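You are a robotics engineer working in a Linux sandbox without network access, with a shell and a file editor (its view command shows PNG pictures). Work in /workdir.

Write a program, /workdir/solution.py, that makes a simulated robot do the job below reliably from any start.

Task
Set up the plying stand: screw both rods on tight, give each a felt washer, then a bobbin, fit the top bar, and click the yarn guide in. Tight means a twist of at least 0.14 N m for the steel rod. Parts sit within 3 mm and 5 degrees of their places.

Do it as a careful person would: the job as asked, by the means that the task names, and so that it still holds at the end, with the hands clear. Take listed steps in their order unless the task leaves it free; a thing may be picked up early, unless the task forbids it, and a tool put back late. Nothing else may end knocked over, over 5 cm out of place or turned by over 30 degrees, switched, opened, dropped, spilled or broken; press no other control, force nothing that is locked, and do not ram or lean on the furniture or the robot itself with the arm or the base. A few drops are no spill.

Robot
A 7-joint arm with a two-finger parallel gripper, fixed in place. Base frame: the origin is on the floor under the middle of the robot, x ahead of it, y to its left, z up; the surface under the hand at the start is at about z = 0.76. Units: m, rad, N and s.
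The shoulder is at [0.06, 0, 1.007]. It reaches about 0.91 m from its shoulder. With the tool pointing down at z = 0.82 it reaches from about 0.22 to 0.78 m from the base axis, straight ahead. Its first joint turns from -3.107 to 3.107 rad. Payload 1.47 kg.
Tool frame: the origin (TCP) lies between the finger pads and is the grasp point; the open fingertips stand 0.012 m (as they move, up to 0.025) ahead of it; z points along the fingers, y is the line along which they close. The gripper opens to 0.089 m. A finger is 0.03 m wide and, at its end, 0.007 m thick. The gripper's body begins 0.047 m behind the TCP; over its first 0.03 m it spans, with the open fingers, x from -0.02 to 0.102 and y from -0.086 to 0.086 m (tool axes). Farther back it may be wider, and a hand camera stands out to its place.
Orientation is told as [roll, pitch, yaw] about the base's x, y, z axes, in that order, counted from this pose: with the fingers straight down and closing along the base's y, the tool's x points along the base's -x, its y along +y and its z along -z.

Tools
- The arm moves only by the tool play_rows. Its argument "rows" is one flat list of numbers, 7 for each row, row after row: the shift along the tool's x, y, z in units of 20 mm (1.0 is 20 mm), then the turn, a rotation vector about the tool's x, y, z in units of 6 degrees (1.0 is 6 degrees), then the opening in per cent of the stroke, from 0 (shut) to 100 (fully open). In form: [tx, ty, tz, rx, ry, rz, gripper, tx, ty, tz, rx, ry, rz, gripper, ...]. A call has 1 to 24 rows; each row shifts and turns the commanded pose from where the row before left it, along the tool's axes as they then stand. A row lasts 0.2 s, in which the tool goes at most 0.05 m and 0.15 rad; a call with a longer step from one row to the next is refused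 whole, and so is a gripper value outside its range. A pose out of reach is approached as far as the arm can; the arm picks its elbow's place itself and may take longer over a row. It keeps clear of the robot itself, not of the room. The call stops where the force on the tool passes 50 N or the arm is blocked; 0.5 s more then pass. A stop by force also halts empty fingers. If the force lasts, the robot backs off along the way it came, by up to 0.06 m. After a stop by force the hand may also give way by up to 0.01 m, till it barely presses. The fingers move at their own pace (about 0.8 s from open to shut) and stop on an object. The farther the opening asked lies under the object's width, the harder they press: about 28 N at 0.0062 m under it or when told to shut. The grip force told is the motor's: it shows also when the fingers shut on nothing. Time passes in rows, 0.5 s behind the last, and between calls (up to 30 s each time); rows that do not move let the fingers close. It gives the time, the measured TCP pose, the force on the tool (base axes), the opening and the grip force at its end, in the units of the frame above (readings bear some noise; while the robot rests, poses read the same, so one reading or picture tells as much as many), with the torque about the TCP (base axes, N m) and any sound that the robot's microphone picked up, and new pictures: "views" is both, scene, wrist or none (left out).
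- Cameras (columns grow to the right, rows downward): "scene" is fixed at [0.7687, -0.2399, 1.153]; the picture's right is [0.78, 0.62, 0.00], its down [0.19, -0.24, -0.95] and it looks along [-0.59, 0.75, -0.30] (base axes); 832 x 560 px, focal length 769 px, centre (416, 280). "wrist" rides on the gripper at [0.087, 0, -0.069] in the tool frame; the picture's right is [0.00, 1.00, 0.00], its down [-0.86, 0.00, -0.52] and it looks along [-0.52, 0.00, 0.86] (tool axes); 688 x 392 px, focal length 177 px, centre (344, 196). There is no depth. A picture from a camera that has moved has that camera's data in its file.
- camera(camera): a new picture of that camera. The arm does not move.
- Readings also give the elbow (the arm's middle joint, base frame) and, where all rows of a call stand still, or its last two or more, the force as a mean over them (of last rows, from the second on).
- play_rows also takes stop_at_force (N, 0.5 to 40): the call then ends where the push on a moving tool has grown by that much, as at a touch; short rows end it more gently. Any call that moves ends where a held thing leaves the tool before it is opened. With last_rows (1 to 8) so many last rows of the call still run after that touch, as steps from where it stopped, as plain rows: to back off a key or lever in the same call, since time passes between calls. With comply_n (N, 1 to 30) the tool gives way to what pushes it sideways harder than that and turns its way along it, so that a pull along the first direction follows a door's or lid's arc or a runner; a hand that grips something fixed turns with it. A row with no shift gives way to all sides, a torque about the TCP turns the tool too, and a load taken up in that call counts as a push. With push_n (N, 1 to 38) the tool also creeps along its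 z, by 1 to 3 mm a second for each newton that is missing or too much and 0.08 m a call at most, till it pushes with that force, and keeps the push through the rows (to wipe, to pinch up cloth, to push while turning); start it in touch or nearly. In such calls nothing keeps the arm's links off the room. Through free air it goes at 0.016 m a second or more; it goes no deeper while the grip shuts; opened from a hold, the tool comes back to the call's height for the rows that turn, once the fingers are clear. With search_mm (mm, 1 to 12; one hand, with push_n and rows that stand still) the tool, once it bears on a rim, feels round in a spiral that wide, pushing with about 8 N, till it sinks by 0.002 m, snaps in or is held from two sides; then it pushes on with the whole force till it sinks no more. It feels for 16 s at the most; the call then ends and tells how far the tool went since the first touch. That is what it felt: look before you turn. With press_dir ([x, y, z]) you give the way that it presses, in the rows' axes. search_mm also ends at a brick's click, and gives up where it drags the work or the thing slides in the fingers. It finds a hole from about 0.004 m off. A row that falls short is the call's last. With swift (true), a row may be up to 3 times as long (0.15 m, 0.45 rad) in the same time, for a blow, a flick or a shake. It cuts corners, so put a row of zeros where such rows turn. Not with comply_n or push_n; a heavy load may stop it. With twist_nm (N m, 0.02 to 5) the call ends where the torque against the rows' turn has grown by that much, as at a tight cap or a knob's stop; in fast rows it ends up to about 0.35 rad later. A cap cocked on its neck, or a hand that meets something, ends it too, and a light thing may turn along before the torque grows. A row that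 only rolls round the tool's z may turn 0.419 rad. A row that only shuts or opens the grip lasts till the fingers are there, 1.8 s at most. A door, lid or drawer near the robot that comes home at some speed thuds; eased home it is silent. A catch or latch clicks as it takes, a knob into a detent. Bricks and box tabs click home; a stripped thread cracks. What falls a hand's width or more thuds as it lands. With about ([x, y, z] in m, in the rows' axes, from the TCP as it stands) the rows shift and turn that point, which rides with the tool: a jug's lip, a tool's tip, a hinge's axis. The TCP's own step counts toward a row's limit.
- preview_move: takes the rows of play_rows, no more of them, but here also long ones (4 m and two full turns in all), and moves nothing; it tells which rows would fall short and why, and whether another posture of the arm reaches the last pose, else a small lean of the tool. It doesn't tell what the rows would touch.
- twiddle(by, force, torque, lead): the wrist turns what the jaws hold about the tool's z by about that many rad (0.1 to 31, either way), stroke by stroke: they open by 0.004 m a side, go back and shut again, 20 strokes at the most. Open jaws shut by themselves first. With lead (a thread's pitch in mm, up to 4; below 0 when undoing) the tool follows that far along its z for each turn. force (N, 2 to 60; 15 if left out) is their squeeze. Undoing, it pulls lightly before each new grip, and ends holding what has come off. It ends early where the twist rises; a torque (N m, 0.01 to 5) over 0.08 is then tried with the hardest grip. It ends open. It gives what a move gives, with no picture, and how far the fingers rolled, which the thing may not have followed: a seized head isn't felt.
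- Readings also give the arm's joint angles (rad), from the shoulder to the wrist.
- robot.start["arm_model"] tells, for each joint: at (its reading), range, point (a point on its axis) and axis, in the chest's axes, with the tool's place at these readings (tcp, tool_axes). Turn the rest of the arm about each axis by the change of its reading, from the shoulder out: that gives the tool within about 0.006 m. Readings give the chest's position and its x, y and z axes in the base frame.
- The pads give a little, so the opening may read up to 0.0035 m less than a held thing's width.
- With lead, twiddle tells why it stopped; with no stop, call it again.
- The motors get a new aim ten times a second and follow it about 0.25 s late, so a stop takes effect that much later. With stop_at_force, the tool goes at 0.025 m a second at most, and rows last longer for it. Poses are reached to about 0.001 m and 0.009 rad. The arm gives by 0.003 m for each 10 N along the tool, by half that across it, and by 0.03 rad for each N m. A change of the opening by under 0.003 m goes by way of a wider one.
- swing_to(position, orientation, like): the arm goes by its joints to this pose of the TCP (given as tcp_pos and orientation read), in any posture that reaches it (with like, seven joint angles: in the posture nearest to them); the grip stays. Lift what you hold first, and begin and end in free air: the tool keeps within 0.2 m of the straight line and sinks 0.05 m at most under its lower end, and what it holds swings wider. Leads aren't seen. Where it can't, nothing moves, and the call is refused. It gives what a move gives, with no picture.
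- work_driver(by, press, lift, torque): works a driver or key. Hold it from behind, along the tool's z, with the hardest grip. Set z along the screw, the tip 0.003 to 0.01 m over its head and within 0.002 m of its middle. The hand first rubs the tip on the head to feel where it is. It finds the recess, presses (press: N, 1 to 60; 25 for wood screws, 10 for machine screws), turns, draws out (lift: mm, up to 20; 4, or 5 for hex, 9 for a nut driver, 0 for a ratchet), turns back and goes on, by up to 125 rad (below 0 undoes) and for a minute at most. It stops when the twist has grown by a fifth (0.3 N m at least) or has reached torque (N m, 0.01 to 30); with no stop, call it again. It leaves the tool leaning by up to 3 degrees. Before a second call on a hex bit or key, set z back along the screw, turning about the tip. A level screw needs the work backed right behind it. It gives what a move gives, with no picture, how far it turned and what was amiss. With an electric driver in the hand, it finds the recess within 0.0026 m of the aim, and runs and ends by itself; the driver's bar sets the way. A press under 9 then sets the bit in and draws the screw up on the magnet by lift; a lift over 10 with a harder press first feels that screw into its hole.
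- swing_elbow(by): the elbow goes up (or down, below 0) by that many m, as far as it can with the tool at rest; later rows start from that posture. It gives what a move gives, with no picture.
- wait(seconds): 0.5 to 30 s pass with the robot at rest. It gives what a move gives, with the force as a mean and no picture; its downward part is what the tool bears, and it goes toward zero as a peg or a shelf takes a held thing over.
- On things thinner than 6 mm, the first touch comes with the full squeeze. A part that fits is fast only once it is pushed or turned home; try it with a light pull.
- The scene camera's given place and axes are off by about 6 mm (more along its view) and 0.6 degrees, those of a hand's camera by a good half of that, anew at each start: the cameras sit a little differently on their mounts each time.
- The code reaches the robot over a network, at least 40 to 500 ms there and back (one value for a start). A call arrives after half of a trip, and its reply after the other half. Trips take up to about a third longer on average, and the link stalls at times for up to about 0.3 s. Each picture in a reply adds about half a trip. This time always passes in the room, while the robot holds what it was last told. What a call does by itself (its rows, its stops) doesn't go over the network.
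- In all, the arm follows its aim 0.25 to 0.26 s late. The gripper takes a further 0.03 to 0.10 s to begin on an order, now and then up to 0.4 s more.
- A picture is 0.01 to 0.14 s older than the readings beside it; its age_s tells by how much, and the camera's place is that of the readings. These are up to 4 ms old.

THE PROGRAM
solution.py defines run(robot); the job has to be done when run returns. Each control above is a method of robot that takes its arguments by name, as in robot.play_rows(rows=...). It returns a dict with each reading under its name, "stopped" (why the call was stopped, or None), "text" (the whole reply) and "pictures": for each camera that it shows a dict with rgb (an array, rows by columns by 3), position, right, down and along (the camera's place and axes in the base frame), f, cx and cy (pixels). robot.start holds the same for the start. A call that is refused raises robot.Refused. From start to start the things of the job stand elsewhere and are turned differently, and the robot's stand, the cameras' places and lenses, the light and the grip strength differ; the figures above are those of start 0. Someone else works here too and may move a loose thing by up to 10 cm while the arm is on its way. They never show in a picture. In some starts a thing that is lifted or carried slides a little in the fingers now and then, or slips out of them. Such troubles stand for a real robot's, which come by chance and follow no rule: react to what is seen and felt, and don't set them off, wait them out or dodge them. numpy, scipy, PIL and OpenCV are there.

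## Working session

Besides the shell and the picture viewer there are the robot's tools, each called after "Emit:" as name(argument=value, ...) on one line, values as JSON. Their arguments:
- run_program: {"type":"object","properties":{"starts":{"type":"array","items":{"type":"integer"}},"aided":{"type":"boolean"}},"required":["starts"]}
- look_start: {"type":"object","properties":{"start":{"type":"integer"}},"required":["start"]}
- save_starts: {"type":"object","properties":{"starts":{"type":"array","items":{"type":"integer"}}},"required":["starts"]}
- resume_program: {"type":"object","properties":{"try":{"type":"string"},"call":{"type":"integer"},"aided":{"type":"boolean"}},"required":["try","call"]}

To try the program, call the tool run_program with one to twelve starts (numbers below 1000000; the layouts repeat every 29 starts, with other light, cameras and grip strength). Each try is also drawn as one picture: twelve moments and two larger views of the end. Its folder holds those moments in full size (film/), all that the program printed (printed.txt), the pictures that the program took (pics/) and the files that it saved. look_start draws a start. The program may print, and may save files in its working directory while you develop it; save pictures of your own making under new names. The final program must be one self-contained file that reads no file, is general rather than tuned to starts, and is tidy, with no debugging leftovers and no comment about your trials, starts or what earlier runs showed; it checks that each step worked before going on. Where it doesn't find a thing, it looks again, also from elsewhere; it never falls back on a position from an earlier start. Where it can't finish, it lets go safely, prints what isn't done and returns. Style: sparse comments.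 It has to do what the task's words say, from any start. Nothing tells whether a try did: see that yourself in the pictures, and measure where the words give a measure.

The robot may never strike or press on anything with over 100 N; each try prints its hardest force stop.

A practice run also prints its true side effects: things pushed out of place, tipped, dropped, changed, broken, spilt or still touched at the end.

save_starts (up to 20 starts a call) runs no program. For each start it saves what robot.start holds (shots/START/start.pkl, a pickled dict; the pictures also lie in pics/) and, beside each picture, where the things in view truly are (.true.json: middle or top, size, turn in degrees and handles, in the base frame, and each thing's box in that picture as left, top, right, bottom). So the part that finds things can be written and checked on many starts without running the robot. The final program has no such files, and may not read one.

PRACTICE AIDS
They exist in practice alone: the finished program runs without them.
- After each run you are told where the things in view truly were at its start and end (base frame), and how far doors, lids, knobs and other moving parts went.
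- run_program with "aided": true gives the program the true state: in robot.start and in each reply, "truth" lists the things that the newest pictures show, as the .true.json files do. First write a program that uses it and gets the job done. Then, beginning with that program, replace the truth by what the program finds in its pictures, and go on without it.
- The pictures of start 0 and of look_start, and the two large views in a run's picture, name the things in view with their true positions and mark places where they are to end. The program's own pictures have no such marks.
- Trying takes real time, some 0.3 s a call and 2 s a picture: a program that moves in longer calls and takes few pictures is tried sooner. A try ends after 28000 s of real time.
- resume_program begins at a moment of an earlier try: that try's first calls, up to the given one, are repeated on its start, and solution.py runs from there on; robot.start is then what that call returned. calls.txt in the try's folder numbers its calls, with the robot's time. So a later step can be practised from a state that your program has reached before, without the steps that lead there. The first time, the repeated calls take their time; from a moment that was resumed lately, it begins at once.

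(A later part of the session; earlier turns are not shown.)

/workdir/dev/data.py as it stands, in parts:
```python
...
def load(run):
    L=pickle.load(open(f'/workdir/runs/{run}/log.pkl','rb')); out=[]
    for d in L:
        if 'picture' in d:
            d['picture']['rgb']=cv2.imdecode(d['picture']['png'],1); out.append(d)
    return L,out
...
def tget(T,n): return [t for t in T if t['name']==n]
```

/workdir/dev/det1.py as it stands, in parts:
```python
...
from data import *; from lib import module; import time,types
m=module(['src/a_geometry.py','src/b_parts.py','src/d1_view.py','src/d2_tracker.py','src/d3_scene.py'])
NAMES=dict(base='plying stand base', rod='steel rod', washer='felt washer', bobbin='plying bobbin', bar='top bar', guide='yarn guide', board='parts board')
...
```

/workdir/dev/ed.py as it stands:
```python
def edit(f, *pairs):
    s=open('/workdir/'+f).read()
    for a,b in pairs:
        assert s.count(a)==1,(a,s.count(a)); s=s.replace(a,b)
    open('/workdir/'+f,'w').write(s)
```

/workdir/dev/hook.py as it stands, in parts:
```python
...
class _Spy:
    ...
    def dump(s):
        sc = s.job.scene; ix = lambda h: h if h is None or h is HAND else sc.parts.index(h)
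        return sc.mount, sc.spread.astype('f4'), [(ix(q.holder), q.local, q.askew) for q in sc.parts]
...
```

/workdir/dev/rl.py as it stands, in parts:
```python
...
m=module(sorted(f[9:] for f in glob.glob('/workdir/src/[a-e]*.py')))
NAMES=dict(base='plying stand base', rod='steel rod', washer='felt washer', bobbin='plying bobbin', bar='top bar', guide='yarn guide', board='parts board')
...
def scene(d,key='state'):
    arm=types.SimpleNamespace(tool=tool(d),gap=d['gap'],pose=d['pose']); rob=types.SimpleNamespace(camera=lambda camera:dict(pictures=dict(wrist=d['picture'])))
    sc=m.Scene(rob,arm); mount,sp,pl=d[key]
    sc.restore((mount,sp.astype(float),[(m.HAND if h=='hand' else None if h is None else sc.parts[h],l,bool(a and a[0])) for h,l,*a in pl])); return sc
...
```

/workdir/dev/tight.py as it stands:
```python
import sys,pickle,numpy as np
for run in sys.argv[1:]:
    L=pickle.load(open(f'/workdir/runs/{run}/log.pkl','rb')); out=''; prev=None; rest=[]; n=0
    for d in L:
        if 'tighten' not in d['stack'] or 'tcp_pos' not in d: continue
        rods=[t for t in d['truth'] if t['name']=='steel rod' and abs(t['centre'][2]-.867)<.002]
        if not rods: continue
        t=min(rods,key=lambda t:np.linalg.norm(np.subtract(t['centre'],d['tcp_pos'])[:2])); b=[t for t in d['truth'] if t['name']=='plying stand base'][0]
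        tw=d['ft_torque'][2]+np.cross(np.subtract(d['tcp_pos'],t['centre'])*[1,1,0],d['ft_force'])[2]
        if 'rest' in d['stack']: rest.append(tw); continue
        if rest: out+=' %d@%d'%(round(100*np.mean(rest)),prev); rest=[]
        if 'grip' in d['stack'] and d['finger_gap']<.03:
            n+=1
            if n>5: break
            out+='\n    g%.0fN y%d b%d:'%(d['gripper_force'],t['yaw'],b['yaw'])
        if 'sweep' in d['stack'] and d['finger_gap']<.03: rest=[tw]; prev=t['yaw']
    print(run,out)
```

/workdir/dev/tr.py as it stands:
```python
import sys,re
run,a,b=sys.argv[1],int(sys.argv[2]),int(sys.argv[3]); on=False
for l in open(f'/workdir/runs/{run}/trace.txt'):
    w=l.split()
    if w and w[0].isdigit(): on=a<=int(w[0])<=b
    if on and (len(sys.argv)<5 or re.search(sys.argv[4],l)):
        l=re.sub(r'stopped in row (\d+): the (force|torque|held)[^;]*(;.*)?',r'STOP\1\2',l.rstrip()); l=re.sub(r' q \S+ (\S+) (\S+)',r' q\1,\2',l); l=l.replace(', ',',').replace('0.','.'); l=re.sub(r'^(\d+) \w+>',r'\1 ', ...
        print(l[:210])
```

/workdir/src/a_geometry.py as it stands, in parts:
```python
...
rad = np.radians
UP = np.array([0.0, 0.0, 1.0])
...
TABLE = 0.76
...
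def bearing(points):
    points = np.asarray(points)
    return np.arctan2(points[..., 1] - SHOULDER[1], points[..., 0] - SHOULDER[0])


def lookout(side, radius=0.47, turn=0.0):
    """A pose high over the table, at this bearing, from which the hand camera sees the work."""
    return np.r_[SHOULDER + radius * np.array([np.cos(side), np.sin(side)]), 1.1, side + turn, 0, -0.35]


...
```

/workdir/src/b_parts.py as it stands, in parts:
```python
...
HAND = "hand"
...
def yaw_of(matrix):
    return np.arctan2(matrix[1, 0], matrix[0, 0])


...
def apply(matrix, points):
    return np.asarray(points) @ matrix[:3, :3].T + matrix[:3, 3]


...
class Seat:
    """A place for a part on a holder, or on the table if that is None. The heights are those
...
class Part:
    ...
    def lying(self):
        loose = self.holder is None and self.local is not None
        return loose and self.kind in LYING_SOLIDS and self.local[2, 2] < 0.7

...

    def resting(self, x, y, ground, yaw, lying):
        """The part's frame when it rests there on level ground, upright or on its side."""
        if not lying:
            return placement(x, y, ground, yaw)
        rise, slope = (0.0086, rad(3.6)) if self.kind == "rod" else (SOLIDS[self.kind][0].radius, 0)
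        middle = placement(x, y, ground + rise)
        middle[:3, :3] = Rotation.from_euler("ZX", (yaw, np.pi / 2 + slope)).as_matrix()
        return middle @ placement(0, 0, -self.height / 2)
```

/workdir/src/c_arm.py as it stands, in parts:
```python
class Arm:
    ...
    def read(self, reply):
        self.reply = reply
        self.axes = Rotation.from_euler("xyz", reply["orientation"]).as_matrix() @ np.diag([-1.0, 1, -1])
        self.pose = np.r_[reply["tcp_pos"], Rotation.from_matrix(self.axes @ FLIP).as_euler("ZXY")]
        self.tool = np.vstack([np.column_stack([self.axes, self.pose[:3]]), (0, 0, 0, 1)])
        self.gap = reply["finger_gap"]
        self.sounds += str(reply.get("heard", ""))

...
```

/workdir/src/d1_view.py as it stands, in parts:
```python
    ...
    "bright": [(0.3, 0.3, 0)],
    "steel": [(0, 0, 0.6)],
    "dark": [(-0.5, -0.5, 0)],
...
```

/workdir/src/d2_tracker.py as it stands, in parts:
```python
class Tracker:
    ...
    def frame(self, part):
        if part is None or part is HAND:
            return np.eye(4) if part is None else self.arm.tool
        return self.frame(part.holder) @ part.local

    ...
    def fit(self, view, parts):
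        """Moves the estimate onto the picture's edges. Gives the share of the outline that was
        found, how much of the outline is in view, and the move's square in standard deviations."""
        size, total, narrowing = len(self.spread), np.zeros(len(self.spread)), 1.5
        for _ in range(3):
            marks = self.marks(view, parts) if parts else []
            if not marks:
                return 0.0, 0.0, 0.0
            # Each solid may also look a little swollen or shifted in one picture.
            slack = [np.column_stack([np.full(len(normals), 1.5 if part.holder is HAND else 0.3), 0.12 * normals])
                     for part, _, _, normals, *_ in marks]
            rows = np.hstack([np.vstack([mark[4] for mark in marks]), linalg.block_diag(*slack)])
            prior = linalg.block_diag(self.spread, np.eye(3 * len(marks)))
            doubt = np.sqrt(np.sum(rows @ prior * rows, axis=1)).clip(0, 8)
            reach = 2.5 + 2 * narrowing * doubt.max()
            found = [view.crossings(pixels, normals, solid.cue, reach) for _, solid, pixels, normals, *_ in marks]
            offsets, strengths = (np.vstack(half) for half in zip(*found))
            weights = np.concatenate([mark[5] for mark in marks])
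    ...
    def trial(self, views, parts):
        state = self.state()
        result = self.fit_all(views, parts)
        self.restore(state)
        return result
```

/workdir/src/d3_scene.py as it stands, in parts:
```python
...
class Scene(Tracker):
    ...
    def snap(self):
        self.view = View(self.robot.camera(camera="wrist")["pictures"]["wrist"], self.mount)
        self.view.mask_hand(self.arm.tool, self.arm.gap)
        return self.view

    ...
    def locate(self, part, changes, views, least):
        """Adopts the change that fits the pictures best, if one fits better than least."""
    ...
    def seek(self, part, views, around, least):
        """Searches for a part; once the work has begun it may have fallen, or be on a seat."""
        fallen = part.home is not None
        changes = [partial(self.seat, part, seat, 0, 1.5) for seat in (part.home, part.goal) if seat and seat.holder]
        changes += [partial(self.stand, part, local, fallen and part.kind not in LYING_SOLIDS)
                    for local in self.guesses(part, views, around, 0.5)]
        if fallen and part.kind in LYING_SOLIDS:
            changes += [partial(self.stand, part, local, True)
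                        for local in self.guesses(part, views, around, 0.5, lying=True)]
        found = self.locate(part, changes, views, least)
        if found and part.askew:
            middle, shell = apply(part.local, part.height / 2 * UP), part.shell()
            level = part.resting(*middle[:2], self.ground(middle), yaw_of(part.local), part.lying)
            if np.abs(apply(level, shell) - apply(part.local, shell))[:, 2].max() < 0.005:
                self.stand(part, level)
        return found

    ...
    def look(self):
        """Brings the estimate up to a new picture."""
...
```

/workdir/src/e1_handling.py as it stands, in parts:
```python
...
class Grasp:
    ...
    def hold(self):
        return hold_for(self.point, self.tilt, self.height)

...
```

```bash
cd /workdir; cat runs/026_start206/printed.txt | head; grep -n "Trouble" runs/026_start206/trace.txt | head -3; python3 dev/tr.py 026_start206 0 45 | cut -c1-170 | sed -n 8,70p
```

```text
Trouble with a rod: the rod slipped out of the fingers.
Trouble with a rod: no way to take the rod to its place.
Trouble with a rod: no way to take the rod to its place.
Trouble with a rod: no way to take the rod to its place.
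Trouble with a rod: no way to take the rod to its place.
Trouble with a rod: no way to take the rod to its place.
Trouble with a rod: no way to take the rod to its place.
Trouble with a rod: no way to take the rod to its place.
Trouble with a rod: no way to take the rod to its place.
Not done: a rod, a rod, a felt washer, a felt washer, a bobbin, a bobbin, the top bar, the yarn guide
23:   ## Trouble with a rod: the rod slipped out of the fingers.
38:   ## Trouble with a rod: no way to take the rod to its place.
45:   ## Trouble with a rod: no way to take the rod to its place.
7 reach_round>travel t34 [.5867,.4211,.9855] [-.002,.209,3.033] F [.7,.1,.2] .0 gap .0295 q1.173,.841
8 settle>swing t34 [.5866,.4222,.9869] [-.002,.209,3.033] F [.7,.2,.5] .0 gap .0295 q1.166,.843
9 reach_round>look camera
   ##    rod .72 [ .5 -.1 -.1]
10 settle>swing t37 [.5866,.4233,.987] [-.001,.209,3.042] F [.2,-.6,-.2] .04 gap .0295 q1.162,.836
11 descend>shift t41 [.5873,.4232,.9088] [-.001,.208,3.042] F [.2,1.5,-.1] -.01 gap .0295 q1.328,.86
12 reach_round>look camera
   ##    base .60 [ .9 -.1 -. ] rod .74 [ .7 -.1 -.2]
13 shut>grip t44 [.5873,.4232,.9086] [-.001,.209,3.042] F [-.3,.6,-.7] -.05 gap .0098 q1.33,.862
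14 pick>shift t45 [.5873,.4233,.9387] [-.001,.209,3.042] F [-.5,-.7,-1.7] -.01 gap .0098 q1.278,.852
15 pick>look camera
   ##    base .72 [ .8  .1 -. ] rodH .41 [ 1.3 -.5 27.7] moved [.8 .5 2.4]
16 present>travel t48 [.5435,.3881,1.1112] [-.001,.209,3.042] F [-.2,-.5,-.7] .01 gap .006 q1.105,.817
17 present>travel t53 [.5019,.5768,.9596] [-.005,.206,-1.359] F [-1.2,-2.0,8.1] -.03 gap .006 q.524,-.876
18 settle>swing t54 [.5021,.577,.9595] [-.003,.208,-1.359] F [-.9,-1.1,1.0] -.03 gap .006 q.536,-.876
   ## Trouble with a rod: the rod slipped out of the fingers.
19 let_go>travel t57 [.437,.4937,1.1332] [-.005,.204,-1.36] F [.9,-.5,-1.3] .0 gap .006 q.911,-.848
20 let_go>travel t62 [.5892,.4224,.9497] [.004,.215,3.051] F [-.5,.0,2.1] .01 gap .006 q1.248,.845
21 settle>swing t63 [.5881,.4225,.9498] [.003,.22,3.04] F [1.1,-.9,2.9] .02 gap .006 q1.258,.86
22 descend>shift t64 [.5867,.423,.9496] [.001,.211,3.04] F [.6,.3,1.2] .02 gap .006 q1.255,.857 STOP2force
23 let_go>grip t65 [.5878,.4232,.9496] [.001,.209,3.04] F [.5,.7,-.3] -.02 gap .0303 q1.248,.855
24 survey>travel t66 [.5873,.4231,1.0072] [.001,.209,3.04] F [-.5,-.7,-.6] -.02 gap .0303 q1.089,.834
25 survey>travel t71 [.4382,.3264,1.1005] [.003,.349,-1.199] F [-.1,-.6,.4] -.01 gap .0303 q1.714,-1.445
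26 settle>swing t72 [.4379,.3275,1.1003] [-.002,.352,-1.204] F [.1,-.5,-.4] .0 gap .0303 q1.71,-1.442
27 survey>swing t73 [.4379,.3274,1.1003] [-.002,.352,-1.204] F [.0,.0,.2] -.04 gap .0303 q1.71,-1.442
28 survey camera
29 survey>swing t76 [.343,.3752,1.1002] [.003,.346,-2.214] F [.4,.2,-.6] .04 gap .0303 q2.08,-.002
30 survey camera
31 survey>swing t78 [.2719,.4528,1.1002] [.0,.351,3.056] F [-.2,-.2,-.1] .0 gap .0303 q1.716,1.435
32 survey camera
   ## Trouble with a rod: no way to take the rod to its place.
33 survey>swing t109 [.1058,.5177,1.1] [.003,.349,-1.654] F [.4,-1.2,-.9] -.01 gap .0303 q1.925,-.01
34 survey camera
35 survey>swing t111 [.4104,.4619,1.1001] [.0,.353,-2.217] F [-.1,.1,.7] .01 gap .0303 q1.696,-.014
36 survey camera
37 survey>swing t113 [.546,.1849,1.1004] [-.005,.353,-2.778] F [.5,-1.0,.0] .02 gap .0303 q1.925,-.005
38 survey camera
   ## Trouble with a rod: no way to take the rod to its place.
39 survey>swing t124 [.1067,.5179,1.1004] [-.003,.353,-1.661] F [-.7,.3,.7] -.01 gap .0303 q1.925,-.01
40 survey camera
41 survey>swing t127 [.4077,.4636,1.0997] [.004,.351,-2.215] F [-.1,-.4,-.3] .0 gap .0303 q1.696,-.007
42 survey camera
43 survey>swing t129 [.5438,.1864,1.1] [.002,.352,-2.778] F [-.2,-.1,1.0] .01 gap .0303 q1.932,.01
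44 survey camera
   ## Trouble with a rod: no way to take the rod to its place.
45 survey>swing t140 [.386,.1955,1.1] [.004,.352,-2.604] F [-.2,-.9,-.6] -.02 gap .0303 q2.327,-.002
```

```bash
cd /workdir; cat > dev/rodslides.py <<'E'
"""True slide (mm) of each held rod at each picture of a hold."""
import sys,pickle,glob,numpy as np
tot=0
for d in sorted(sum([glob.glob(f'/workdir/runs/{p}*') for p in sys.argv[1:]],[])):
    try: L=pickle.load(open(d+'/log.pkl','rb'))
    except Exception: continue
    ref=None; out=[]; z=None; seq=[]
    for e in L:
        st=e['stack']
        if 'tcp_pos' in e: z=np.array(e['tcp_pos']); gap=e['finger_gap']
        if 'fit_rod' in st and 'pick' in st and 'shut' in st and .008<gap<.012 and abs(z[2]-.908)<.01: ref=z[2]-.856; seq=[]; tot+=1; continue
        if ref is None: continue
        if 'tcp_pos' in e and ('left the tool' in e['text']): seq.append('OUT(%s)'%st[-2])
        if 'tcp_pos' in e and gap<.008 and (not seq or 'tip' not in ' '.join(seq)) and gap>.003: seq.append('tip')
        if e['call']=='camera':
            r=[t for t in e.get('truth',[]) if t['name']=='steel rod' and np.linalg.norm((t['centre']-z)[:2])<.03]
            if r: seq.append('%.0f'%(1000*(z[2]-r[0]['centre'][2]-ref)))
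        if 'tcp_pos' in e and gap>.02 or 'sweep' in st:
            if any(not s.lstrip('-').isdigit() or abs(int(s))>1 for s in seq): out.append(' '.join(seq))
            ref=None
    if out: print(d[-12:],' | '.join(out))
print(tot)
E
OMP_NUM_THREADS=1 python3 dev/rodslides.py 01 02
```

```text
Traceback (most recent call last):
  File "/workdir/dev/rodslides.py", line 9, in <module>
    st=e['stack']
       ~^^^^^^^^^
KeyError: 'stack'
```

```bash
cd /workdir; sed -i "s/st=e\['stack'\]/st=e.get('stack',[])/; s/if e\['call'\]=='camera'/if e.get('call')=='camera'/" dev/rodslides.py; OMP_NUM_THREADS=1 python3 dev/rodslides.py 01 02
```

```text
Traceback (most recent call last):
  File "/workdir/dev/rodslides.py", line 10, in <module>
    if 'tcp_pos' in e: z=np.array(e['tcp_pos']); gap=e['finger_gap']
                                                     ~^^^^^^^^^^^^^^
KeyError: 'finger_gap'
```

```bash
cd /workdir; sed -i "s/    ref=None; out=\[\]/    if 'stack' not in L[-1]: continue\n    ref=None; out=[]/" dev/rodslides.py; OMP_NUM_THREADS=1 python3 dev/rodslides.py 01 02
```

```text
/015_start21 -0 2 2
/015_start22 1 2 2
/015_start26 tip
/016_start32 0 3 3
/016_start38 15 15 16 16
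/019_start88 -11 -11 -11
/019_start94 -12 -11 -11
020_start134 -0 1 2 | -1 -1 3
023_start148 -0 3 4
024_start158 0 2 2
025_start175 tip
025_start176 -11 -12 -11
025_start179 -0 3 2
026_start203 17 OUT(present)
026_start206 30 tip
164
```

```bash
cd /workdir; export OMP_NUM_THREADS=1; sed -i 's/if n>5: break/if n>24: break/' dev/tight.py; python3 dev/tight.py 026_start211 026_start210 026_start205 026_start200; cat dev/x_tight.py; cat runs/027_start211/printed.txt | head -50
```

```text
026_start211 
    g20N y18 b-41: 6@16 6@12 12@8 9@6 12@5 10@5 2@5 11@5 13@4
    g20N y4 b-41: 10@4 7@4 7@4 12@4 14@3 10@3 6@3 4@3 11@3
    g20N y3 b-41: 12@3 10@3 6@3 14@3 12@3 11@3 3@3 0@3 11@3
    g20N y3 b-41: 8@3 10@3 3@3 12@3 13@3 11@3 3@3 4@3 14@3
    g20N y3 b-41: 9@2 12@2 9@2 10@2 13@2 13@2 9@2 4@2 12@2
    g20N y2 b-41: 10@2 12@2 8@2 14@2 13@2 9@2 7@2 5@2 12@2
    g20N y2 b-41: 8@2 10@2 3@2 10@2 11@2 11@2 3@2 0@2 8@2
    g20N y2 b-41: 8@2 10@2 6@2 5@2 10@2 9@2 7@2 5@2 12@2
    g20N y2 b-41: 11@2 11@2 3@2 4@2 12@2 7@2 12@2 9@2 11@2
    g20N y2 b-41: 11@2 7@2 3@2 9@2 10@2 9@2 3@2 4@2 9@2
    g20N y-2 b-42: 6@-5 12@-9 12@-11 11@-13 8@-13 2@-13 11@-13 15@-13 10@-15
    g20N y-14 b-42: 10@-15 2@-15 10@-15 12@-15 12@-15 6@-15 9@-15 14@-15 10@-15
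    g20N y-15 b-42: 10@-15 3@-15 8@-15 13@-15 11@-15 4@-15 9@-15 14@-15 10@-15
    g20N y-15 b-42: 11@-15 7@-15 4@-15 12@-15 10@-15 4@-15 3@-15 13@-15 11@-15
    g20N y-15 b-42: 9@-15 4@-15 6@-15 10@-15 7@-15 8@-15 -1@-15 10@-15 11@-16
    g20N y-16 b-42: 12@-16 3@-16 7@-16 12@-16 8@-16 4@-16 7@-16 10@-16 12@-16
    g20N y-16 b-42: 6@-16 10@-16 9@-16 12@-16 9@-16 8@-16 5@-16 11@-16 16@-16
    g19N y-16 b-42: 8@-16 10@-16 6@-16 14@-16 13@-16 4@-16 9@-16 12@-16 11@-16
    g20N y-16 b-42: 4@-16 8@-16 5@-16 13@-16 9@-16 12@-16 3@-16 12@-16 12@-16
    g20N y-16 b-42: 12@-16 5@-16 3@-16 15@-16 10@-17 7@-17 4@-17 8@-17 13@-17
026_start210 
    g23N y33 b142: 8@29 12@26 7@26 11@25 15@22 21@19
    g23N y176 b142: 11@171 12@168 9@168 12@166 19@164
026_start205 
    g23N y179 b-32: 11@175 8@174 11@173 12@170 16@166 16@164 10@163 12@163 12@163
    g23N y163 b-32: 17@163
    g23N y156 b-31: 3@152 7@147 11@142 13@137 11@133 15@130 15@127 15@125 11@125
    g23N y125 b-31: 5@125 10@125 17@124 12@122 9@122 4@122 12@122 18@122
026_start200 
    g28N y4 b132: 1@0 8@-5 10@-10 13@-13 19@-17
    g28N y15 b132: 6@11 13@7 14@4 15@0 12@-3 14@-6 12@-7 11@-7 2@-7
    g28N y-7 b132: 12@-7 20@-8

def run(robot):
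    import pickle
    L = pickle.load(open('/workdir/runs/026_start211/log.pkl', 'rb'))
    robot.start.setdefault('arm_model', L[0]['arm_model']); robot.start.setdefault('chest position', L[0]['chest position'])
    job = Job.__new__(Job); job.arm = arm = Arm(robot); arm.opening = 0
    start, point = arm.pose, arm.at(FOOT.point)
    def truth():
        T = robot.camera(camera='wrist')['truth']
        r = min((t for t in T if t['name'] == 'steel rod'), key=lambda t: np.linalg.norm(np.subtract(t['centre'], point)[:2]))
        return r['yaw'] - [t for t in T if t['name'] == 'plying stand base'][0]['yaw']
    def stroke(limit, step, total=45):
        s = arm.pose; share = np.linspace(0, 1, 1+int(total/step))
        path = pose_for(np.tile(arm.at(FOOT.point), (len(share), 1)), FOOT.point, s[3]-rad(total)*share, s[5], s[4])
        arm.play(path, twist_nm=limit); stop = arm.reply['stopped']; tw = [arm.twist(point)]; F = [arm.reply['ft_force']]
        for _ in range(3): arm.rest(); tw.append(arm.twist(point)); F.append(arm.reply['ft_force'])
        print('limit', limit, 'step', step, 'went %.1f' % np.degrees(wrap(s[3]-arm.pose[3])), 'STOP' if stop else '-', np.round(tw, 2), 'F', np.mean(F, 0).round(1), 'lever %.3f' % np.cross(arm.pose[:3]-point, np.mean(F, 0))[2], 'yaw', truth(), 'g', arm.reply['gripper_force'], flush=True)
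        arm.grip(FOOT.opening); job.sweep(FOOT.point, wrap(arm.pose[3]-start[3])); arm.settle(start); arm.grip(0)
    print('yaw', truth())
    for limit, step in PLAN: stroke(limit, step)
PLAN = [(.08, 2), (.10, 2), (.12, 2), (.14, 2), (.16, 2), (.16, 2), (.18, 2), (.18, 2), (.20, 2), (.2, 5), (.2, 5), (.22, 7.4), (.22, 7.4), (.25, 7.4), (.25, 7.4), (.14, 2), (.16, 2), (.18, 2)]
yaw 59.0
limit 0.08 step 2 went 4.1 STOP [-0.07 -0.06 -0.04 -0.04] F [-0.   0.5  0.1] lever -0.003 yaw 57.0 g 19.2
limit 0.1 step 2 went 5.5 STOP [-0.11 -0.1  -0.1  -0.14] F [-0.2  0.2 -0. ] lever -0.001 yaw 56.0 g 20.2
limit 0.12 step 2 went 12.4 STOP [-0.1  -0.08 -0.1  -0.08] F [0.4 0.  0. ] lever -0.001 yaw 51.0 g 19.6
limit 0.14 step 2 went 12.2 STOP [-0.15 -0.08 -0.05 -0.05] F [0.6 0.4 0.1] lever -0.005 yaw 50.0 g 20.3
limit 0.16 step 2 went 16.5 STOP [-0.1  -0.05 -0.03 -0.09] F [-0.2  0.4  0. ] lever -0.002 yaw 49.0 g 19.8
limit 0.16 step 2 went 17.8 STOP [-0.03 -0.05 -0.03 -0.05] F [ 0.3 -0.3  0.3] lever 0.001 yaw 49.0 g 20.0
limit 0.18 step 2 went 44.5 - [0.16 0.16 0.17 0.12] F [-2.8 -4.1  0.1] lever 0.035 yaw 48.0 g 19.8
limit 0.18 step 2 went 18.4 STOP [-0.03 -0.05 -0.06 -0.02] F [-0.   0.7  0.1] lever -0.004 yaw 48.0 g 19.3
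limit 0.2 step 2 went 44.5 - [0.17 0.13 0.13 0.13] F [-3.3 -4.4 -0.4] lever 0.037 yaw 47.0 g 19.2
limit 0.2 step 5 went 45.2 - [0.16 0.07 0.04 0.07] F [-0.   0.1  0.2] lever -0.000 yaw 46.0 g 19.9
limit 0.2 step 5 went 44.6 - [0.12 0.15 0.14 0.15] F [-1.5 -2.   1.2] lever 0.016 yaw 45.0 g 19.9
limit 0.22 step 7.4 went 44.7 - [0.15 0.14 0.11 0.11] F [ 0.2 -2.7  0.8] lever 0.010 yaw 44.0 g 19.9
limit 0.22 step 7.4 went 44.8 - [0.14 0.06 0.06 0.08] F [-0.1 -2.4  1.3] lever 0.009 yaw 43.0 g 19.8
limit 0.25 step 7.4 went 44.5 - [0.12 0.09 0.1  0.07] F [ 0.1 -0.   0.4] lever -0.000 yaw 43.0 g 19.8
limit 0.25 step 7.4 went 45.0 - [ 0.09  0.02  0.   -0.02] F [ 0.2 -0.2  0.1] lever -0.000 yaw 42.0 g 20.4
limit 0.14 step 2 went 0.8 STOP [-0.04 -0.04 -0.02  0.  ] F [-0.2  0.3 -0.1] lever -0.002 yaw 42.0 g 19.5
limit 0.16 step 2 went 25.7 STOP [-0.04 -0.03 -0.06 -0.03] F [-0.2  0.2  0. ] lever -0.000 yaw 42.0 g 20.0
limit 0.18 step 2 went 45.2 - [0.14 0.1  0.11 0.09] F [ 0.8 -1.1  0.9] lever 0.001 yaw 42.0 g 20.3
```

```bash
cd /workdir; cat dev/dropeval.py; cat dev/dropset.py; cat dev/x_drop2.py; sed -n 1,30p dev/data.py; cat dev/lib.py | head -30
```

```text
"""Searches for the fallen parts of the drop runs."""
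import sys; sys.path[:0]=['/workdir/dev']
from rl import *
D=pickle.load(open('/workdir/dev/drops.pkl','rb')); k,n=map(int,sys.argv[1:3]); only=sys.argv[3:]
for i,e in enumerate(D):
    if i%n!=k or only and e['kind'] not in only and str(i) not in only: continue
    t0=time.time(); views=[]
    for d in e['views']:
        d['picture']['rgb']=cv2.imdecode(d['picture']['png'],1); views.append(scene(d).snap())
    sc=scene(e['views'][0]); lost=[p for p in sc.of_kind(e['kind']) if p.local is None]; p=lost[-1]
    for q in sc.parts[2:5]: q.home=m.Seat(None,(0,0),.76,.76)
    side=m.bearing(e['views'][1]['pose']); ok=sc.seek(p,views,m.lookout(side,.55),m.SEEN)
    L=pickle.load(open(f"/workdir/runs/017_{e['run']}/log.pkl",'rb')); T=sum((tget(d.get('truth',[]),NAMES[p.kind]) for d in L if d['n'] in [v['n'] for v in e['views']]),[])
    out='not found'
    if ok:
        F=sc.frame(p); c=m.apply(F,(0,0,p.height/2)); t=min(T,key=lambda t:np.linalg.norm(c-t['centre'])) if T else dict(centre=[0,0,0],tilt=0)
        out='%.2f err %s tilt %.0f/%s %s%s'%(sc.trial(views,[p])[0],((c-t['centre'])*1000).round().astype(int).tolist(),np.degrees(np.arccos(F[2,2])),t.get('tilt'),'askew'*p.askew,' seat'*bool(p.holder))
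    print(i,e['run'][-2:],e['kind'],None if e['centre'] is None else e['centre'][2],out,'%.0fs'%(time.time()-t0),flush=True)
"""Fallen parts of the drop runs: three lookout views, the scene state and the true centre."""
import sys; sys.path[:0]=['/workdir/dev']
from rl import *
D=[]
for run in sorted(glob.glob('/workdir/runs/017*')):
    L,P=load(run[14:]); ds=[d for d in P if 'dropped' in d]
    for i in range(0,len(ds),3):
        g=ds[i:i+3]; kind=g[0]['dropped']; sc=scene(g[0]); T=sum((tget(d['truth'],NAMES[kind]) for d in g),[])
        known=[m.apply(sc.frame(p),(0,0,p.height/2)) for p in sc.of_kind(kind) if p.local is not None]+[e['centre'] for e in D if e['run']==run[-7:] and e['kind']==kind and e['centre'] is not None]
        T=[t for t in T if all(np.linalg.norm(np.subtract(t['centre'],c))>.012 for c in known)]
        t=min(T,key=lambda t:-min([np.linalg.norm(np.subtract(t['centre'],c)) for c in known]+[1])) if T else None
        D.append(dict(run=run[-7:],kind=kind,views=[{k:d[k] for k in ('n','pose','gap','state','picture')} for d in g],centre=t and np.array(t['centre']),yaw=t and t['yaw'],size=t and t.get('size')))
ims=[]
for e in D:
    if e['kind'] in('rod','guide') and e['centre'] is not None and e['centre'][2]>.7 and e['centre'][2]<.8:
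        im=crop(e['views'][1]['picture'],e['centre'],(50,50),2); cv2.putText(im,'%s %s %.3f'%(e['run'][-2:],e['kind'],e['centre'][2]),(2,12),0,.45,(0,255,255),1); ims.append(im)
cv2.imwrite('/workdir/v/ov.png',grid(ims,6))
for e in D:
    for v in e['views']: v['picture'].pop('rgb')
pickle.dump(D,open('/workdir/dev/drops.pkl','wb')); print(len(D)); print(tget(g[0]['truth'],'steel rod'))

def _run(robot):
    job = Job(robot); sc, arm = job.scene, job.arm
    job.survey(sc.parts[:5]); steps = job.plan()
    rng = np.random.default_rng(int(abs(job.side)*1e6)); armed = []
    play = arm.play
    def p2(path, **o):
        if armed and sc.held and len(path) > 4 and _sys._getframe(1).f_code.co_name == 'travel' and np.linalg.norm((path[-1]-path[0])[:2]) > .05:
            armed.clear(); k = int(rng.integers(len(path)//3+1, len(path)))
            ax = axes_of(path); back = ax[:-1].transpose(0, 2, 1); k = int(rng.integers(1, max(2, len(path)-2)))
            rows = np.column_stack([np.einsum("nij,nj->ni", back, np.diff(path[:, :3], axis=0))/.02, Rotation.from_matrix(back@ax[1:]).as_rotvec()/rad(6), (arm.gap+.012)/.00089*(np.arange(1, len(path)) >= k)])
            for a in range(0, len(rows), 24): arm.read(robot.play_rows(rows=rows[a:a+24].ravel().tolist()))
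            arm.rest(); arm.grip(0); return True
        return play(path, **o)
    arm.play = p2
    lay = job.lay_out; job.lay_out = lambda *a: (print('LAY OUT'), lay(*a))
    job.tighten = job.run_down = lambda rod: None
    for i in (7, 0, 2, 4):
        name, step, part = steps[i]; armed.append(1)
        if i in (2, 4) and steps[0][2].holder is not sc.base: step = lambda part: (job.pick(part, lambda g: 1), job.present(part.goal, job.side-yaw_of(sc.base.local)), job.let_go())
        try:
            for k in range(7):
                try:
                    if k:
                        job.recover(part, k)
                        if part.local is not None and not part.holder: print('found', 'lying'*int(part.lying), 'askew'*part.askew, apply(part.local, part.height/2*UP).round(3))
                    job.attempt(step, part); print(name, 'done'); break
                except (Trouble, robot.Refused) as e:
                    print(name, e)
                    if 'no way' in str(e) and k > 1: break
        except Lost as e: print('lost', e)
        job.let_go()
    job.withdraw()
import pickle,numpy as np,cv2,glob
def load(run):
    L=pickle.load(open(f'/workdir/runs/{run}/log.pkl','rb')); out=[]
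    for d in L:
        if 'picture' in d:
            d['picture']['rgb']=cv2.imdecode(d['picture']['png'],1); out.append(d)
    return L,out
def proj(p,P):
    Q=np.asarray(P)-p['position']; z=Q@p['along']; return np.stack([p['cx']+p['f']*(Q@p['right'])/z,p['cy']+p['f']*(Q@p['down'])/z],-1)
def crop(p,P,half,k):
    u,v=proj(p,P); im=cv2.getRectSubPix(p['rgb'],(2*half[0],2*half[1]),(float(u),float(v)))
    return cv2.resize(im[:,:,::-1],None,fx=k,fy=k,interpolation=cv2.INTER_CUBIC)
def grid(ims,cols):
    ims=list(ims)
    while len(ims)%cols: ims.append(ims[0]*0)
    return np.vstack([np.hstack(ims[i:i+cols]) for i in range(0,len(ims),cols)])
def tget(T,n): return [t for t in T if t['name']==n]
import sys,importlib.util,glob
def module(files,name='devsol'):
    src=''.join(open('/workdir/'+f).read() for f in files); import os
    path=f'/tmp/{name}_{os.getpid()}.py'; open(path,'w').write(src); sp=importlib.util.spec_from_file_location(name,path); m=importlib.util.module_from_spec(sp); sys.modules[name]=m; sp.loader.exec_module(m); return m
```

```bash
cd /workdir; cat > dev/lyingset.py <<'E'
"""Episodes: the last three survey views, then the looks on the way to a lying rod/guide/bobbin."""
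import sys; sys.path[:0]=['/workdir/dev']
from rl import *
E=[]
for run in sorted(glob.glob('/workdir/runs/02[0-6]*')+glob.glob('/workdir/runs/01[89]*')):
    if 'Trouble' not in open(run+'/printed.txt').read() and '025' not in run and '019' not in run and '018' not in run: continue
    try: L,P=load(run[14:])
    except Exception as e: continue
    for i,d in enumerate(P):
        if i>=3 and 'reach_round' in d['stack'] and 'after' in d and all('survey' in q['stack'] for q in P[i-3:i]):
            try: sc=scene(d)
            except Exception: continue
            ly=[k for k,p in enumerate(sc.parts) if p.lying]
            if not ly: continue
            k=min(ly,key=lambda k:np.linalg.norm((m.apply(sc.parts[k].local,(0,0,.07))-d['pose'][:3])[:2]))
            looks=[d]+[q for q in P[i+1:i+2] if 'reach_round' in q['stack']]
            f=lambda q:{**{a:q[a] for a in('n','pose','gap','state','truth')},'picture':{a:b for a,b in q['picture'].items() if a!='rgb'}}
            E.append(dict(run=run[14:],k=k,views=[f(q) for q in P[i-3:i]],looks=[f(q) for q in looks])); print(run[14:],d['n'],sc.parts[k].kind,sc.parts[k].askew,len(looks))
pickle.dump(E,open('/workdir/dev/lying.pkl','wb'))
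E
OMP_NUM_THREADS=1 python3 dev/lyingset.py
```

```text
019_start89 36 guide True 2
019_start89 61 guide True 2
019_start89 112 guide True 2
019_start89 137 bobbin True 2
019_start91 38 guide True 2
019_start91 110 rod True 2
019_start91 135 rod True 2
019_start92 38 guide False 2
019_start92 109 rod True 2
019_start92 135 rod True 1
019_start92 148 rod True 2
019_start94 39 guide True 2
019_start94 208 bobbin True 1
019_start94 225 bobbin True 2
024_start158 273 bobbin True 2
025_start175 106 rod True 2
025_start175 131 rod True 2
025_start175 180 bobbin False 2
025_start175 199 bobbin False 2
025_start176 33 guide True 2
025_start176 205 bobbin False 2
025_start177 39 guide False 2
025_start177 65 guide False 2
025_start177 123 guide False 1
025_start177 135 guide False 2
025_start177 157 guide False 2
025_start179 35 guide False 2
025_start179 208 bobbin False 2
025_start181 84 rod True 2
025_start181 208 bobbin False 2
025_start183 37 guide True 2
025_start183 113 rod True 1
025_start183 128 rod True 1
025_start183 144 rod True 1
025_start183 160 rod True 2
025_start186 95 rod True 2
025_start186 121 rod True 2
025_start186 164 rod True 2
025_start186 187 bobbin False 2
025_start186 208 rod True 2
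025_start188 33 guide True 2
025_start188 106 rod False 2
025_start190 34 guide True 2
025_start190 229 bobbin True 2
025_start193 34 guide True 2
025_start193 119 rod True 1
025_start193 146 rod True 2
026_start203 116 rod True 1
026_start203 136 rod True 1
026_start203 155 rod True 2
026_start203 215 rod True 1
026_start203 232 rod True 1
026_start203 246 rod True 2
026_start203 263 rod True 1
026_start203 279 rod True 2
```

```bash
cd /workdir; cat > dev/lyingeval.py <<'E'
"""Replays the episodes of lying.pkl: error (along the part, across, up; mm) and share after the search and each look."""
import sys,os; sys.path[:0]=['/workdir/dev']
from rl import *
exec(os.environ.get('PATCH',''))
E=pickle.load(open('/workdir/dev/lying.pkl','rb')); k,n=map(int,sys.argv[1:3]); only=sys.argv[3:]
def e3(sc,p,ds):
    F=sc.frame(p); c=m.apply(F,(0,0,p.height/2)); T=sum((tget(d['truth'],NAMES[p.kind]) for d in ds),[])
    if not T: return 'no truth'
    t=min(T,key=lambda t:np.linalg.norm(c-t['centre'])); e=1000*(c-t['centre']); a=F[:2,2]/(np.linalg.norm(F[:2,2])+1e-9)
    return '[%3.0f %3.0f %3.0f t%+3.0f]'%(e[:2]@a,e[:2]@(-a[1],a[0]),e[2],np.degrees(np.arccos(F[2,2]))-t.get('tilt',0))
j=0
for i,e in enumerate(E):
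    for d in e['views']+e['looks']: d['picture']['rgb']=cv2.imdecode(d['picture']['png'],1)
    sc=scene(e['views'][0]); p=sc.parts[e['k']]
    if only and p.kind not in only and str(i) not in only: continue
    j+=1
    if j%n!=k: continue
    views=[scene(d).snap() for d in e['views']]
    for q in sc.parts[2:5]: q.home=m.Seat(None,(0,0),.76,.76)
    p.holder=p.local=None
    ok=sc.seek(p,views,m.lookout(m.bearing(e['views'][1]['pose']),.55),m.SEEN)
    out='%2d %s %s '%(i,e['run'][-3:],p.kind)
    if not ok or not p.lying: print(out,'not found',flush=True); continue
    out+='%s %.2f %s'%('A' if p.askew else '-',sc.trial(views,[p])[0],e3(sc,p,e['views']))
    for d in e['looks']:
        s=scene(d); sc.arm,sc.robot=s.arm,s.robot
        try: sc.look()
        except m.Trouble as t: out+=' '+str(t)
        out+=' | %.2f %s'%(sc.trial([sc.view],[p])[0],e3(sc,p,[d]))
    print(out,flush=True)
E
export OMP_NUM_THREADS=1; time (python3 dev/lyingeval.py 0 2 rod > /tmp/a0 & python3 dev/lyingeval.py 1 2 rod > /tmp/a1; wait); sort -n /tmp/a0 /tmp/a1
```

```text
 5 t91 rod A 0.87 [  6  -3 -25 t -5] | 0.00 [  6  -3 -25 t -5] | 0.00 [  6  -3 -25 t -5]
 6 t91 rod A 0.89 [  6  -3 -25 t -5] | 0.00 [  6  -3 -25 t -5] | 0.00 [  6  -3 -25 t -5]
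 8 t92 rod A 0.81 [  1   1  -4 t +2] | 0.51 [ -7  -1  -6 t +1] | 0.44 [ -6  -3  -8 t -3]
 9 t92 rod A 0.80 [  1   1  -6 t +3] the bobbin has been moved | 0.45 [  0   1  -6 t +5]
10 t92 rod A 0.79 [  1   1  -4 t +3] | 0.35 [  0   1  -4 t +4] | 0.00 [  0   1  -4 t +4]
15 175 rod A 0.54 [ -2  -1   5 t +3] | 0.60 [ -0  -2   4 t +4] | 0.56 [ -0  -3   4 t +4]
16 175 rod - 0.67 [ -0  -1  -0 t -0] | 0.37 [  0  -1  -0 t -0] | 0.42 [  1  -1  -0 t -0]
28 181 rod A 0.66 [  6   1  -7 t -4] | 0.60 [  6   1 -11 t -5] | 0.57 [  3   1 -14 t -7]
31 183 rod A 0.87 [ -1  -0  -0 t +3] | 0.50 [  1   0  -4 t -1]
32 183 rod - 0.86 [ -0   0  -0 t -0] | 0.43 [ -0  -1  -0 t -0]
33 183 rod - 0.86 [ -0   0  -0 t -0] | 0.49 [ -1   1  -0 t -0]
34 183 rod A 0.88 [ -0   0   1 t +3] | 0.66 [ -1   1   1 t +2] | 0.46 [ -1   0  -1 t +0]
35 186 rod A 0.75 [  0  -1   1 t -1] | 0.72 [  1  -0  -1 t +0] | 0.67 [  1  -1   0 t -0]
36 186 rod A 0.77 [  2  -4  -7 t +2] | 0.54 [  3  -4  -4 t +6] | 0.56 [  6  -1  -1 t +7]
37 186 rod A 0.77 [ -0  -4  -6 t +4] | 0.97 [  0  -7   3 t +2] | 0.00 [  0  -7   3 t +2]
39 186 rod A 0.69 [  1  -0   1 t -1] | 0.86 [  1  -2   2 t -1] | 0.00 [  1  -2   2 t -1]
41 188 rod - 0.84 [ -2   1  -0 t -0] | 0.57 [ -1  -0  -0 t -0] | 0.52 [ -4   1  -0 t -0]
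45 193 rod A 0.78 [ -2  -1  -2 t -2] | 0.58 [  2  -0  -3 t -1]
46 193 rod A 0.60 [-22  -6  -9 t-15] | 0.56 [-23  -1  -7 t-12] | 0.35 [-18  -0   8 t -2]
47 203 rod A 0.62 [ -2  -1 -10 t+12] | 0.28 [ -2  -1 -10 t+12]
48 203 rod A 0.47 [  6  -6 -24 t -4] | 0.27 [  6  -6 -24 t -4]
49 203 rod A 0.46 [  7  -6 -24 t -4] | 0.52 [  6  -0 -32 t+13] | 0.41 [  6  -0 -35 t+15]
50 203 rod A 0.61 [  4   1   4 t -6] | 0.22 [  4   1   3 t -6]
51 203 rod A 0.63 [  2   2   6 t -5] | 0.22 [  2   2   6 t -5]
52 203 rod  not found
53 203 rod A 0.54 [ -3  -6 -12 t-13] | 0.37 [ -2  -1 -15 t-15]
54 203 rod A 0.68 [ -1  -2  -5 t +5] | 0.72 [ -0  -0  -7 t +3] | 0.49 [  1   2  -6 t +2]
real	5m4.892s
user	9m20.820s
sys	0m9.003s
```

```bash
cd /workdir; cp -r src old/src_026; python3 - <<'E'
import sys; sys.path[:0]=['dev']
from ed import edit
edit('src/d3_scene.py',("""        if found and part.askew:
            middle, shell""","""        if found and part.lying:
            leans = [part.resting(*apply(part.local, part.height / 2 * UP)[:2], TABLE + rise, yaw_of(part.local), True, slope)
                     for rise in (0.005, 0.015, 0.025, 0.035) for slope in rad([-18, -9, 0, 9])]
            self.locate(part, [partial(self.stand, part, local, True) for local in (part.local, *leans)], views, least)
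        if found and part.askew:
            middle, shell"""))
edit('src/b_parts.py',("def resting(self, x, y, ground, yaw, lying):","def resting(self, x, y, ground, yaw, lying, lean=0.0):"),("(yaw, np.pi / 2 + slope)","(yaw, np.pi / 2 + slope + lean)"))
E
export OMP_NUM_THREADS=1; time (python3 dev/lyingeval.py 0 2 rod > /tmp/b0 & python3 dev/lyingeval.py 1 2 rod > /tmp/b1; wait); sort -n /tmp/b0 /tmp/b1
```

```text
 5 t91 rod A 0.88 [  6  -3 -19 t -6] | 0.42 [  6  -8  -9 t +2] | 0.42 [  8  -6  -5 t +1]
 6 t91 rod A 0.89 [  6  -3 -19 t -6] | 0.00 [  6  -3 -19 t -6] | 0.00 [  6  -3 -19 t -6]
 8 t92 rod A 0.81 [  3   1  -6 t +0] | 0.32 [ -4   1  -2 t -4] | 0.28 [ -4   1  -2 t -4]
 9 t92 rod A 0.77 [  3   1  -4 t -1] the bobbin has been moved | 0.55 [  2  -0   1 t -2]
10 t92 rod A 0.77 [  4   1  -8 t +1] | 0.37 [  3   1  -5 t +1] | 0.00 [  3   1  -5 t +1]
15 175 rod A 0.54 [ -2  -2   5 t +4] | 0.58 [ -0  -2   4 t +4] | 0.53 [ -1  -3   4 t +4]
16 175 rod - 0.67 [ -0  -0  -0 t -0] | 0.37 [  1  -1  -0 t -0] | 0.42 [  1  -1  -0 t -0]
28 181 rod A 0.73 [ -1   1  -8 t +5] | 0.68 [ -3   1  -5 t +6] | 0.60 [ -9   1 -11 t -2]
31 183 rod A 0.87 [ -1  -0   3 t -1] | 0.61 [ -0  -0   0 t +0]
32 183 rod - 0.86 [ -0   0  -0 t -0] | 0.43 [ -0  -1  -0 t -0]
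33 183 rod - 0.86 [ -0   0  -0 t -0] | 0.49 [ -1   1  -0 t -0]
34 183 rod A 0.88 [ -0   0   1 t +3] | 0.66 [ -1   1   1 t +2] | 0.46 [ -1   0  -1 t +0]
35 186 rod A 0.77 [ -0  -1   2 t -0] | 0.72 [  1  -0  -1 t +0] | 0.67 [  1  -1   0 t -0]
36 186 rod A 0.79 [ -1  -4  -6 t +4] | 0.54 [  1  -4  -3 t +6] | 0.55 [  4  -0   0 t +7]
37 186 rod A 0.79 [ -2  -5  -7 t +7] | 0.96 [ -2  -8   3 t +2] | 0.00 [ -2  -8   3 t +3]
39 186 rod A 0.73 [ -0  -1   2 t -0] | 0.87 [  0  -3   2 t -1] | 0.00 [  0  -3   2 t -0]
41 188 rod - 0.84 [ -2   1  -0 t -0] | 0.57 [ -1  -0  -0 t -0] | 0.52 [ -4   1  -0 t -0]
45 193 rod A 0.79 [ -2  -2  -2 t -5] | 0.58 [  2  -0  -3 t -1]
46 193 rod A 0.63 [-10  -0   6 t -1] | 0.34 [-10  -0   6 t -1] | 0.39 [-10  -0   5 t -1]
47 203 rod A 0.63 [ -1  -0 -12 t+13] | 0.49 [  1  -0 -22 t+20]
48 203 rod A 0.67 [  0  -0  -0 t +0] | 0.29 [  0  -0  -0 t +0]
49 203 rod A 0.65 [  1   0  -0 t -0] | 0.31 [  2  -1  -2 t +0] | 0.19 [  2  -1  -2 t +0]
50 203 rod A 0.71 [ -0  -3  -2 t +2] | 0.48 [ -1   0  -5 t +4]
51 203 rod A 0.69 [ -0  -2  -0 t +1] | 0.48 [ -0   1  -6 t +3]
52 203 rod  not found
53 203 rod A 0.61 [ -0  -4  -8 t +5] | 0.32 [ -2   1 -10 t +7]
54 203 rod A 0.68 [ -1  -2  -5 t +5] | 0.71 [ -0  -0  -7 t +3] | 0.49 [  1   2  -5 t +1]
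real	5m47.272s
user	10m43.929s
sys	0m10.127s
```

```bash
cd /workdir; python3 - <<'E'
import sys; sys.path[:0]=['dev']
from ed import edit
edit('src/d1_view.py',('"steel": [(0, 0, 0.6)],','"steel": [(0, 0, 0.6), (-0.3, 0, 0)],'))
edit('src/d2_tracker.py',("1.5 if part.holder is HAND else 0.3), 0.12","1.5 if part.holder is HAND or part.askew else 0.3), 0.12"))
E
export OMP_NUM_THREADS=1; time (python3 dev/lyingeval.py 0 2 rod > /tmp/c0 & python3 dev/lyingeval.py 1 2 rod > /tmp/c1; wait); sort -n /tmp/c0 /tmp/c1
```

```text
 5 t91 rod A 0.79 [ -1  -2  -7 t+10] | 0.45 [  1  -2  -0 t +3] | 0.57 [ -1  -1   0 t +1]
 6 t91 rod A 0.78 [ -1  -2  -8 t +9] | 0.45 [ -1  -3  -8 t +7] | 0.39 [ -0  -6  -4 t +4]
 8 t92 rod A 0.72 [  3   1  -7 t +4] | 0.43 [ -3   0  -3 t -3] | 0.37 [ -1   3   2 t -3]
 9 t92 rod A 0.78 [  4   1  -7 t +1] the bobbin has been moved | 0.48 [  2   1  -4 t +2]
10 t92 rod A 0.80 [  3   1  -9 t +5] | 0.41 [  1   1  -8 t +8] | 0.00 [  1   1  -8 t +8]
15 175 rod A 0.55 [ -2  -1   7 t +5] | 0.60 [ -0  -0   5 t +3] | 0.55 [ -1  -1   4 t +5]
16 175 rod A 0.67 [ -0  -1  -3 t +4] | 0.38 [  0  -2  -1 t +1] | 0.43 [  1  -3  -1 t +0]
28 181 rod A 0.69 [  8   1  -0 t -6] | 0.63 [  1   1   6 t -9] | 0.40 [ -2  -0   5 t +2]
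31 183 rod A 0.86 [ -0   0  11 t -6] | 0.35 [ -0   0  10 t -3]
32 183 rod - 0.86 [ -1   0  -0 t -0] | 0.46 [ -0  -1  -0 t -0]
33 183 rod - 0.86 [ -0   0  -0 t -0] | 0.47 [ -0  -0  -0 t -0]
34 183 rod A 0.89 [ -0   1   2 t +3] | 0.50 [ -1  -1   8 t +5] | 0.47 [ -1  -0   4 t +3]
35 186 rod A 0.74 [ -1  -2   0 t +1] | 0.73 [ -1  -1   1 t +0] | 0.67 [ -1  -2   2 t -1]
36 186 rod A 0.80 [ -1  -3  -4 t +4] | 0.60 [ -1  -4  -4 t +4] | 0.63 [ -2  -4  -2 t +3]
37 186 rod A 0.82 [ -4  -4  -5 t +9] | 0.96 [ -4  -7   1 t +3] | 0.00 [ -4  -7   1 t +3]
39 186 rod A 0.69 [ -0  -1   0 t +0] | 0.89 [ -0  -3   2 t -0] | 0.00 [ -0  -3   2 t -0]
41 188 rod A 0.85 [ -3   1   2 t -3] | 0.56 [ -3  -0  -1 t -2] | 0.48 [-10  -0  -7 t +3]
45 193 rod A 0.59 [-21   0   9 t -2] | 0.42 [-21  -0   7 t -0]
46 193 rod A 0.63 [-19  -3  -5 t-19] | 0.36 [-18  -1  -3 t-14] | 0.32 [-18  -1  -1 t -8]
47 203 rod A 0.65 [ -4  -0 -14 t+19] | 0.40 [ -3  -0 -14 t+18]
48 203 rod  not found
49 203 rod A 0.68 [  2  -0  -2 t +2] | 0.37 [  5   1  -5 t -5] | 0.25 [  5   1  -5 t -5]
50 203 rod A 0.73 [ -1  -5  -5 t +6] | 0.40 [ -1   0  -6 t +3]
51 203 rod A 0.71 [ -1  -3  -2 t +3] | 0.39 [  1  -0  -2 t -1]
52 203 rod A 0.47 [  2   4  15 t-11] | 0.43 [  2   1   4 t-14] | 0.33 [  2   0   8 t -3]
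53 203 rod A 0.46 [  0   6  19 t-28] | 0.37 [ -0  -3  14 t-24]
54 203 rod A 0.70 [ -0  -1  -1 t +1] | 0.38 [  0  -1   0 t +1] | 0.40 [  0  -0   1 t +0]
real	5m33.185s
user	10m7.981s
sys	0m9.328s
```

```bash
cd /workdir; cp old/src_026/d2_tracker.py src/; export OMP_NUM_THREADS=1; time (python3 dev/lyingeval.py 0 2 rod > /tmp/d0 & python3 dev/lyingeval.py 1 2 rod > /tmp/d1; wait); sort -n /tmp/d0 /tmp/d1
```

```text
 5 t91 rod A 0.88 [  6  -3 -19 t -6] | 0.29 [  4  -2 -11 t -4] | 0.22 [  4  -2 -11 t -4]
 6 t91 rod A 0.89 [  6  -3 -19 t -6] | 0.00 [  6  -3 -19 t -6] | 0.00 [  6  -3 -19 t -6]
 8 t92 rod A 0.79 [  4   3  -9 t +1] | 0.43 [ -3   1  -7 t +2] | 0.48 [ -4  -2  -5 t +0]
 9 t92 rod A 0.80 [  3   1  -8 t +2] the bobbin has been moved | 0.55 [  1   1  -7 t +5]
10 t92 rod A 0.78 [  4   0  -6 t -1] | 0.39 [  3  -0  -3 t -1] | 0.00 [  3  -0  -3 t -1]
15 175 rod A 0.55 [ -2  -2   4 t +4] | 0.58 [ -0  -2   4 t +4] | 0.53 [ -1  -3   4 t +4]
16 175 rod - 0.67 [ -0  -0  -0 t -0] | 0.37 [  1  -1  -0 t -0] | 0.42 [  1  -1  -0 t -0]
28 181 rod A 0.67 [  6   2  -6 t -4] | 0.60 [  6   1 -10 t -6] | 0.54 [  3   1 -13 t -8]
31 183 rod A 0.87 [ -1  -0   0 t +3] | 0.53 [  1  -1  -3 t -1]
32 183 rod - 0.86 [ -0   0  -0 t -0] | 0.46 [ -0  -1  -0 t -0]
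33 183 rod - 0.86 [ -0   0  -0 t -0] | 0.47 [ -0  -0  -0 t -0]
34 183 rod A 0.88 [ -0   0   1 t +3] | 0.45 [ -1  -0   2 t +2] | 0.51 [ -1   0  -5 t +4]
35 186 rod A 0.67 [ -1  -2   0 t +1] | 0.74 [ -0  -1   1 t +0] | 0.67 [  1   0  -1 t +0]
36 186 rod A 0.77 [  0  -4  -8 t +5] | 0.60 [ -0  -5  -5 t +4] | 0.63 [ -1  -4  -2 t +3]
37 186 rod A 0.76 [ -1  -3  -2 t +2] | 0.29 [ -1  -2  -1 t +2] | 0.00 [ -1  -2  -1 t +2]
39 186 rod A 0.64 [ -0  -2  -1 t +0] | 0.86 [  1  -4   2 t -1] | 0.00 [  1  -4   2 t -1]
41 188 rod - 0.84 [ -2   1  -0 t -0] | 0.57 [ -1  -0  -0 t -0] | 0.52 [ -4   1  -0 t -0]
45 193 rod A 0.78 [ -1  -1   0 t -3] | 0.58 [  2  -0  -3 t -2]
46 193 rod A 0.75 [ -2  -0   5 t +0] | 0.54 [  0  -1  -1 t +1] | 0.52 [  0  -1   0 t +1]
47 203 rod A 0.62 [ -3   0 -11 t+14] | 0.36 [  1  -0 -16 t+12]
48 203 rod A 0.68 [  0  -0  -1 t +0] | 0.32 [  0  -0  -2 t -1]
49 203 rod A 0.67 [  1   0   1 t -1] | 0.38 [  1   1  -3 t -1] | 0.21 [  1   1  -3 t -1]
50 203 rod A 0.66 [  1   0   3 t -2] | 0.42 [  1   1   3 t -2]
51 203 rod A 0.70 [ -1  -3  -2 t +3] | 0.47 [  0  -0  -8 t +3]
52 203 rod A 0.59 [  1  -2  -0 t -0] | 0.39 [  1  -0   3 t -1] | 0.41 [ -1  -0  -4 t +3]
53 203 rod A 0.62 [ -0  -4  -7 t +5] | 0.38 [ -2   1  -9 t +7]
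54 203 rod A 0.68 [ -1  -2  -4 t +4] | 0.46 [ -1  -2  -4 t +4] | 0.39 [  1  -1  -8 t +4]
real	5m40.945s
user	10m32.769s
sys	0m9.363s
```

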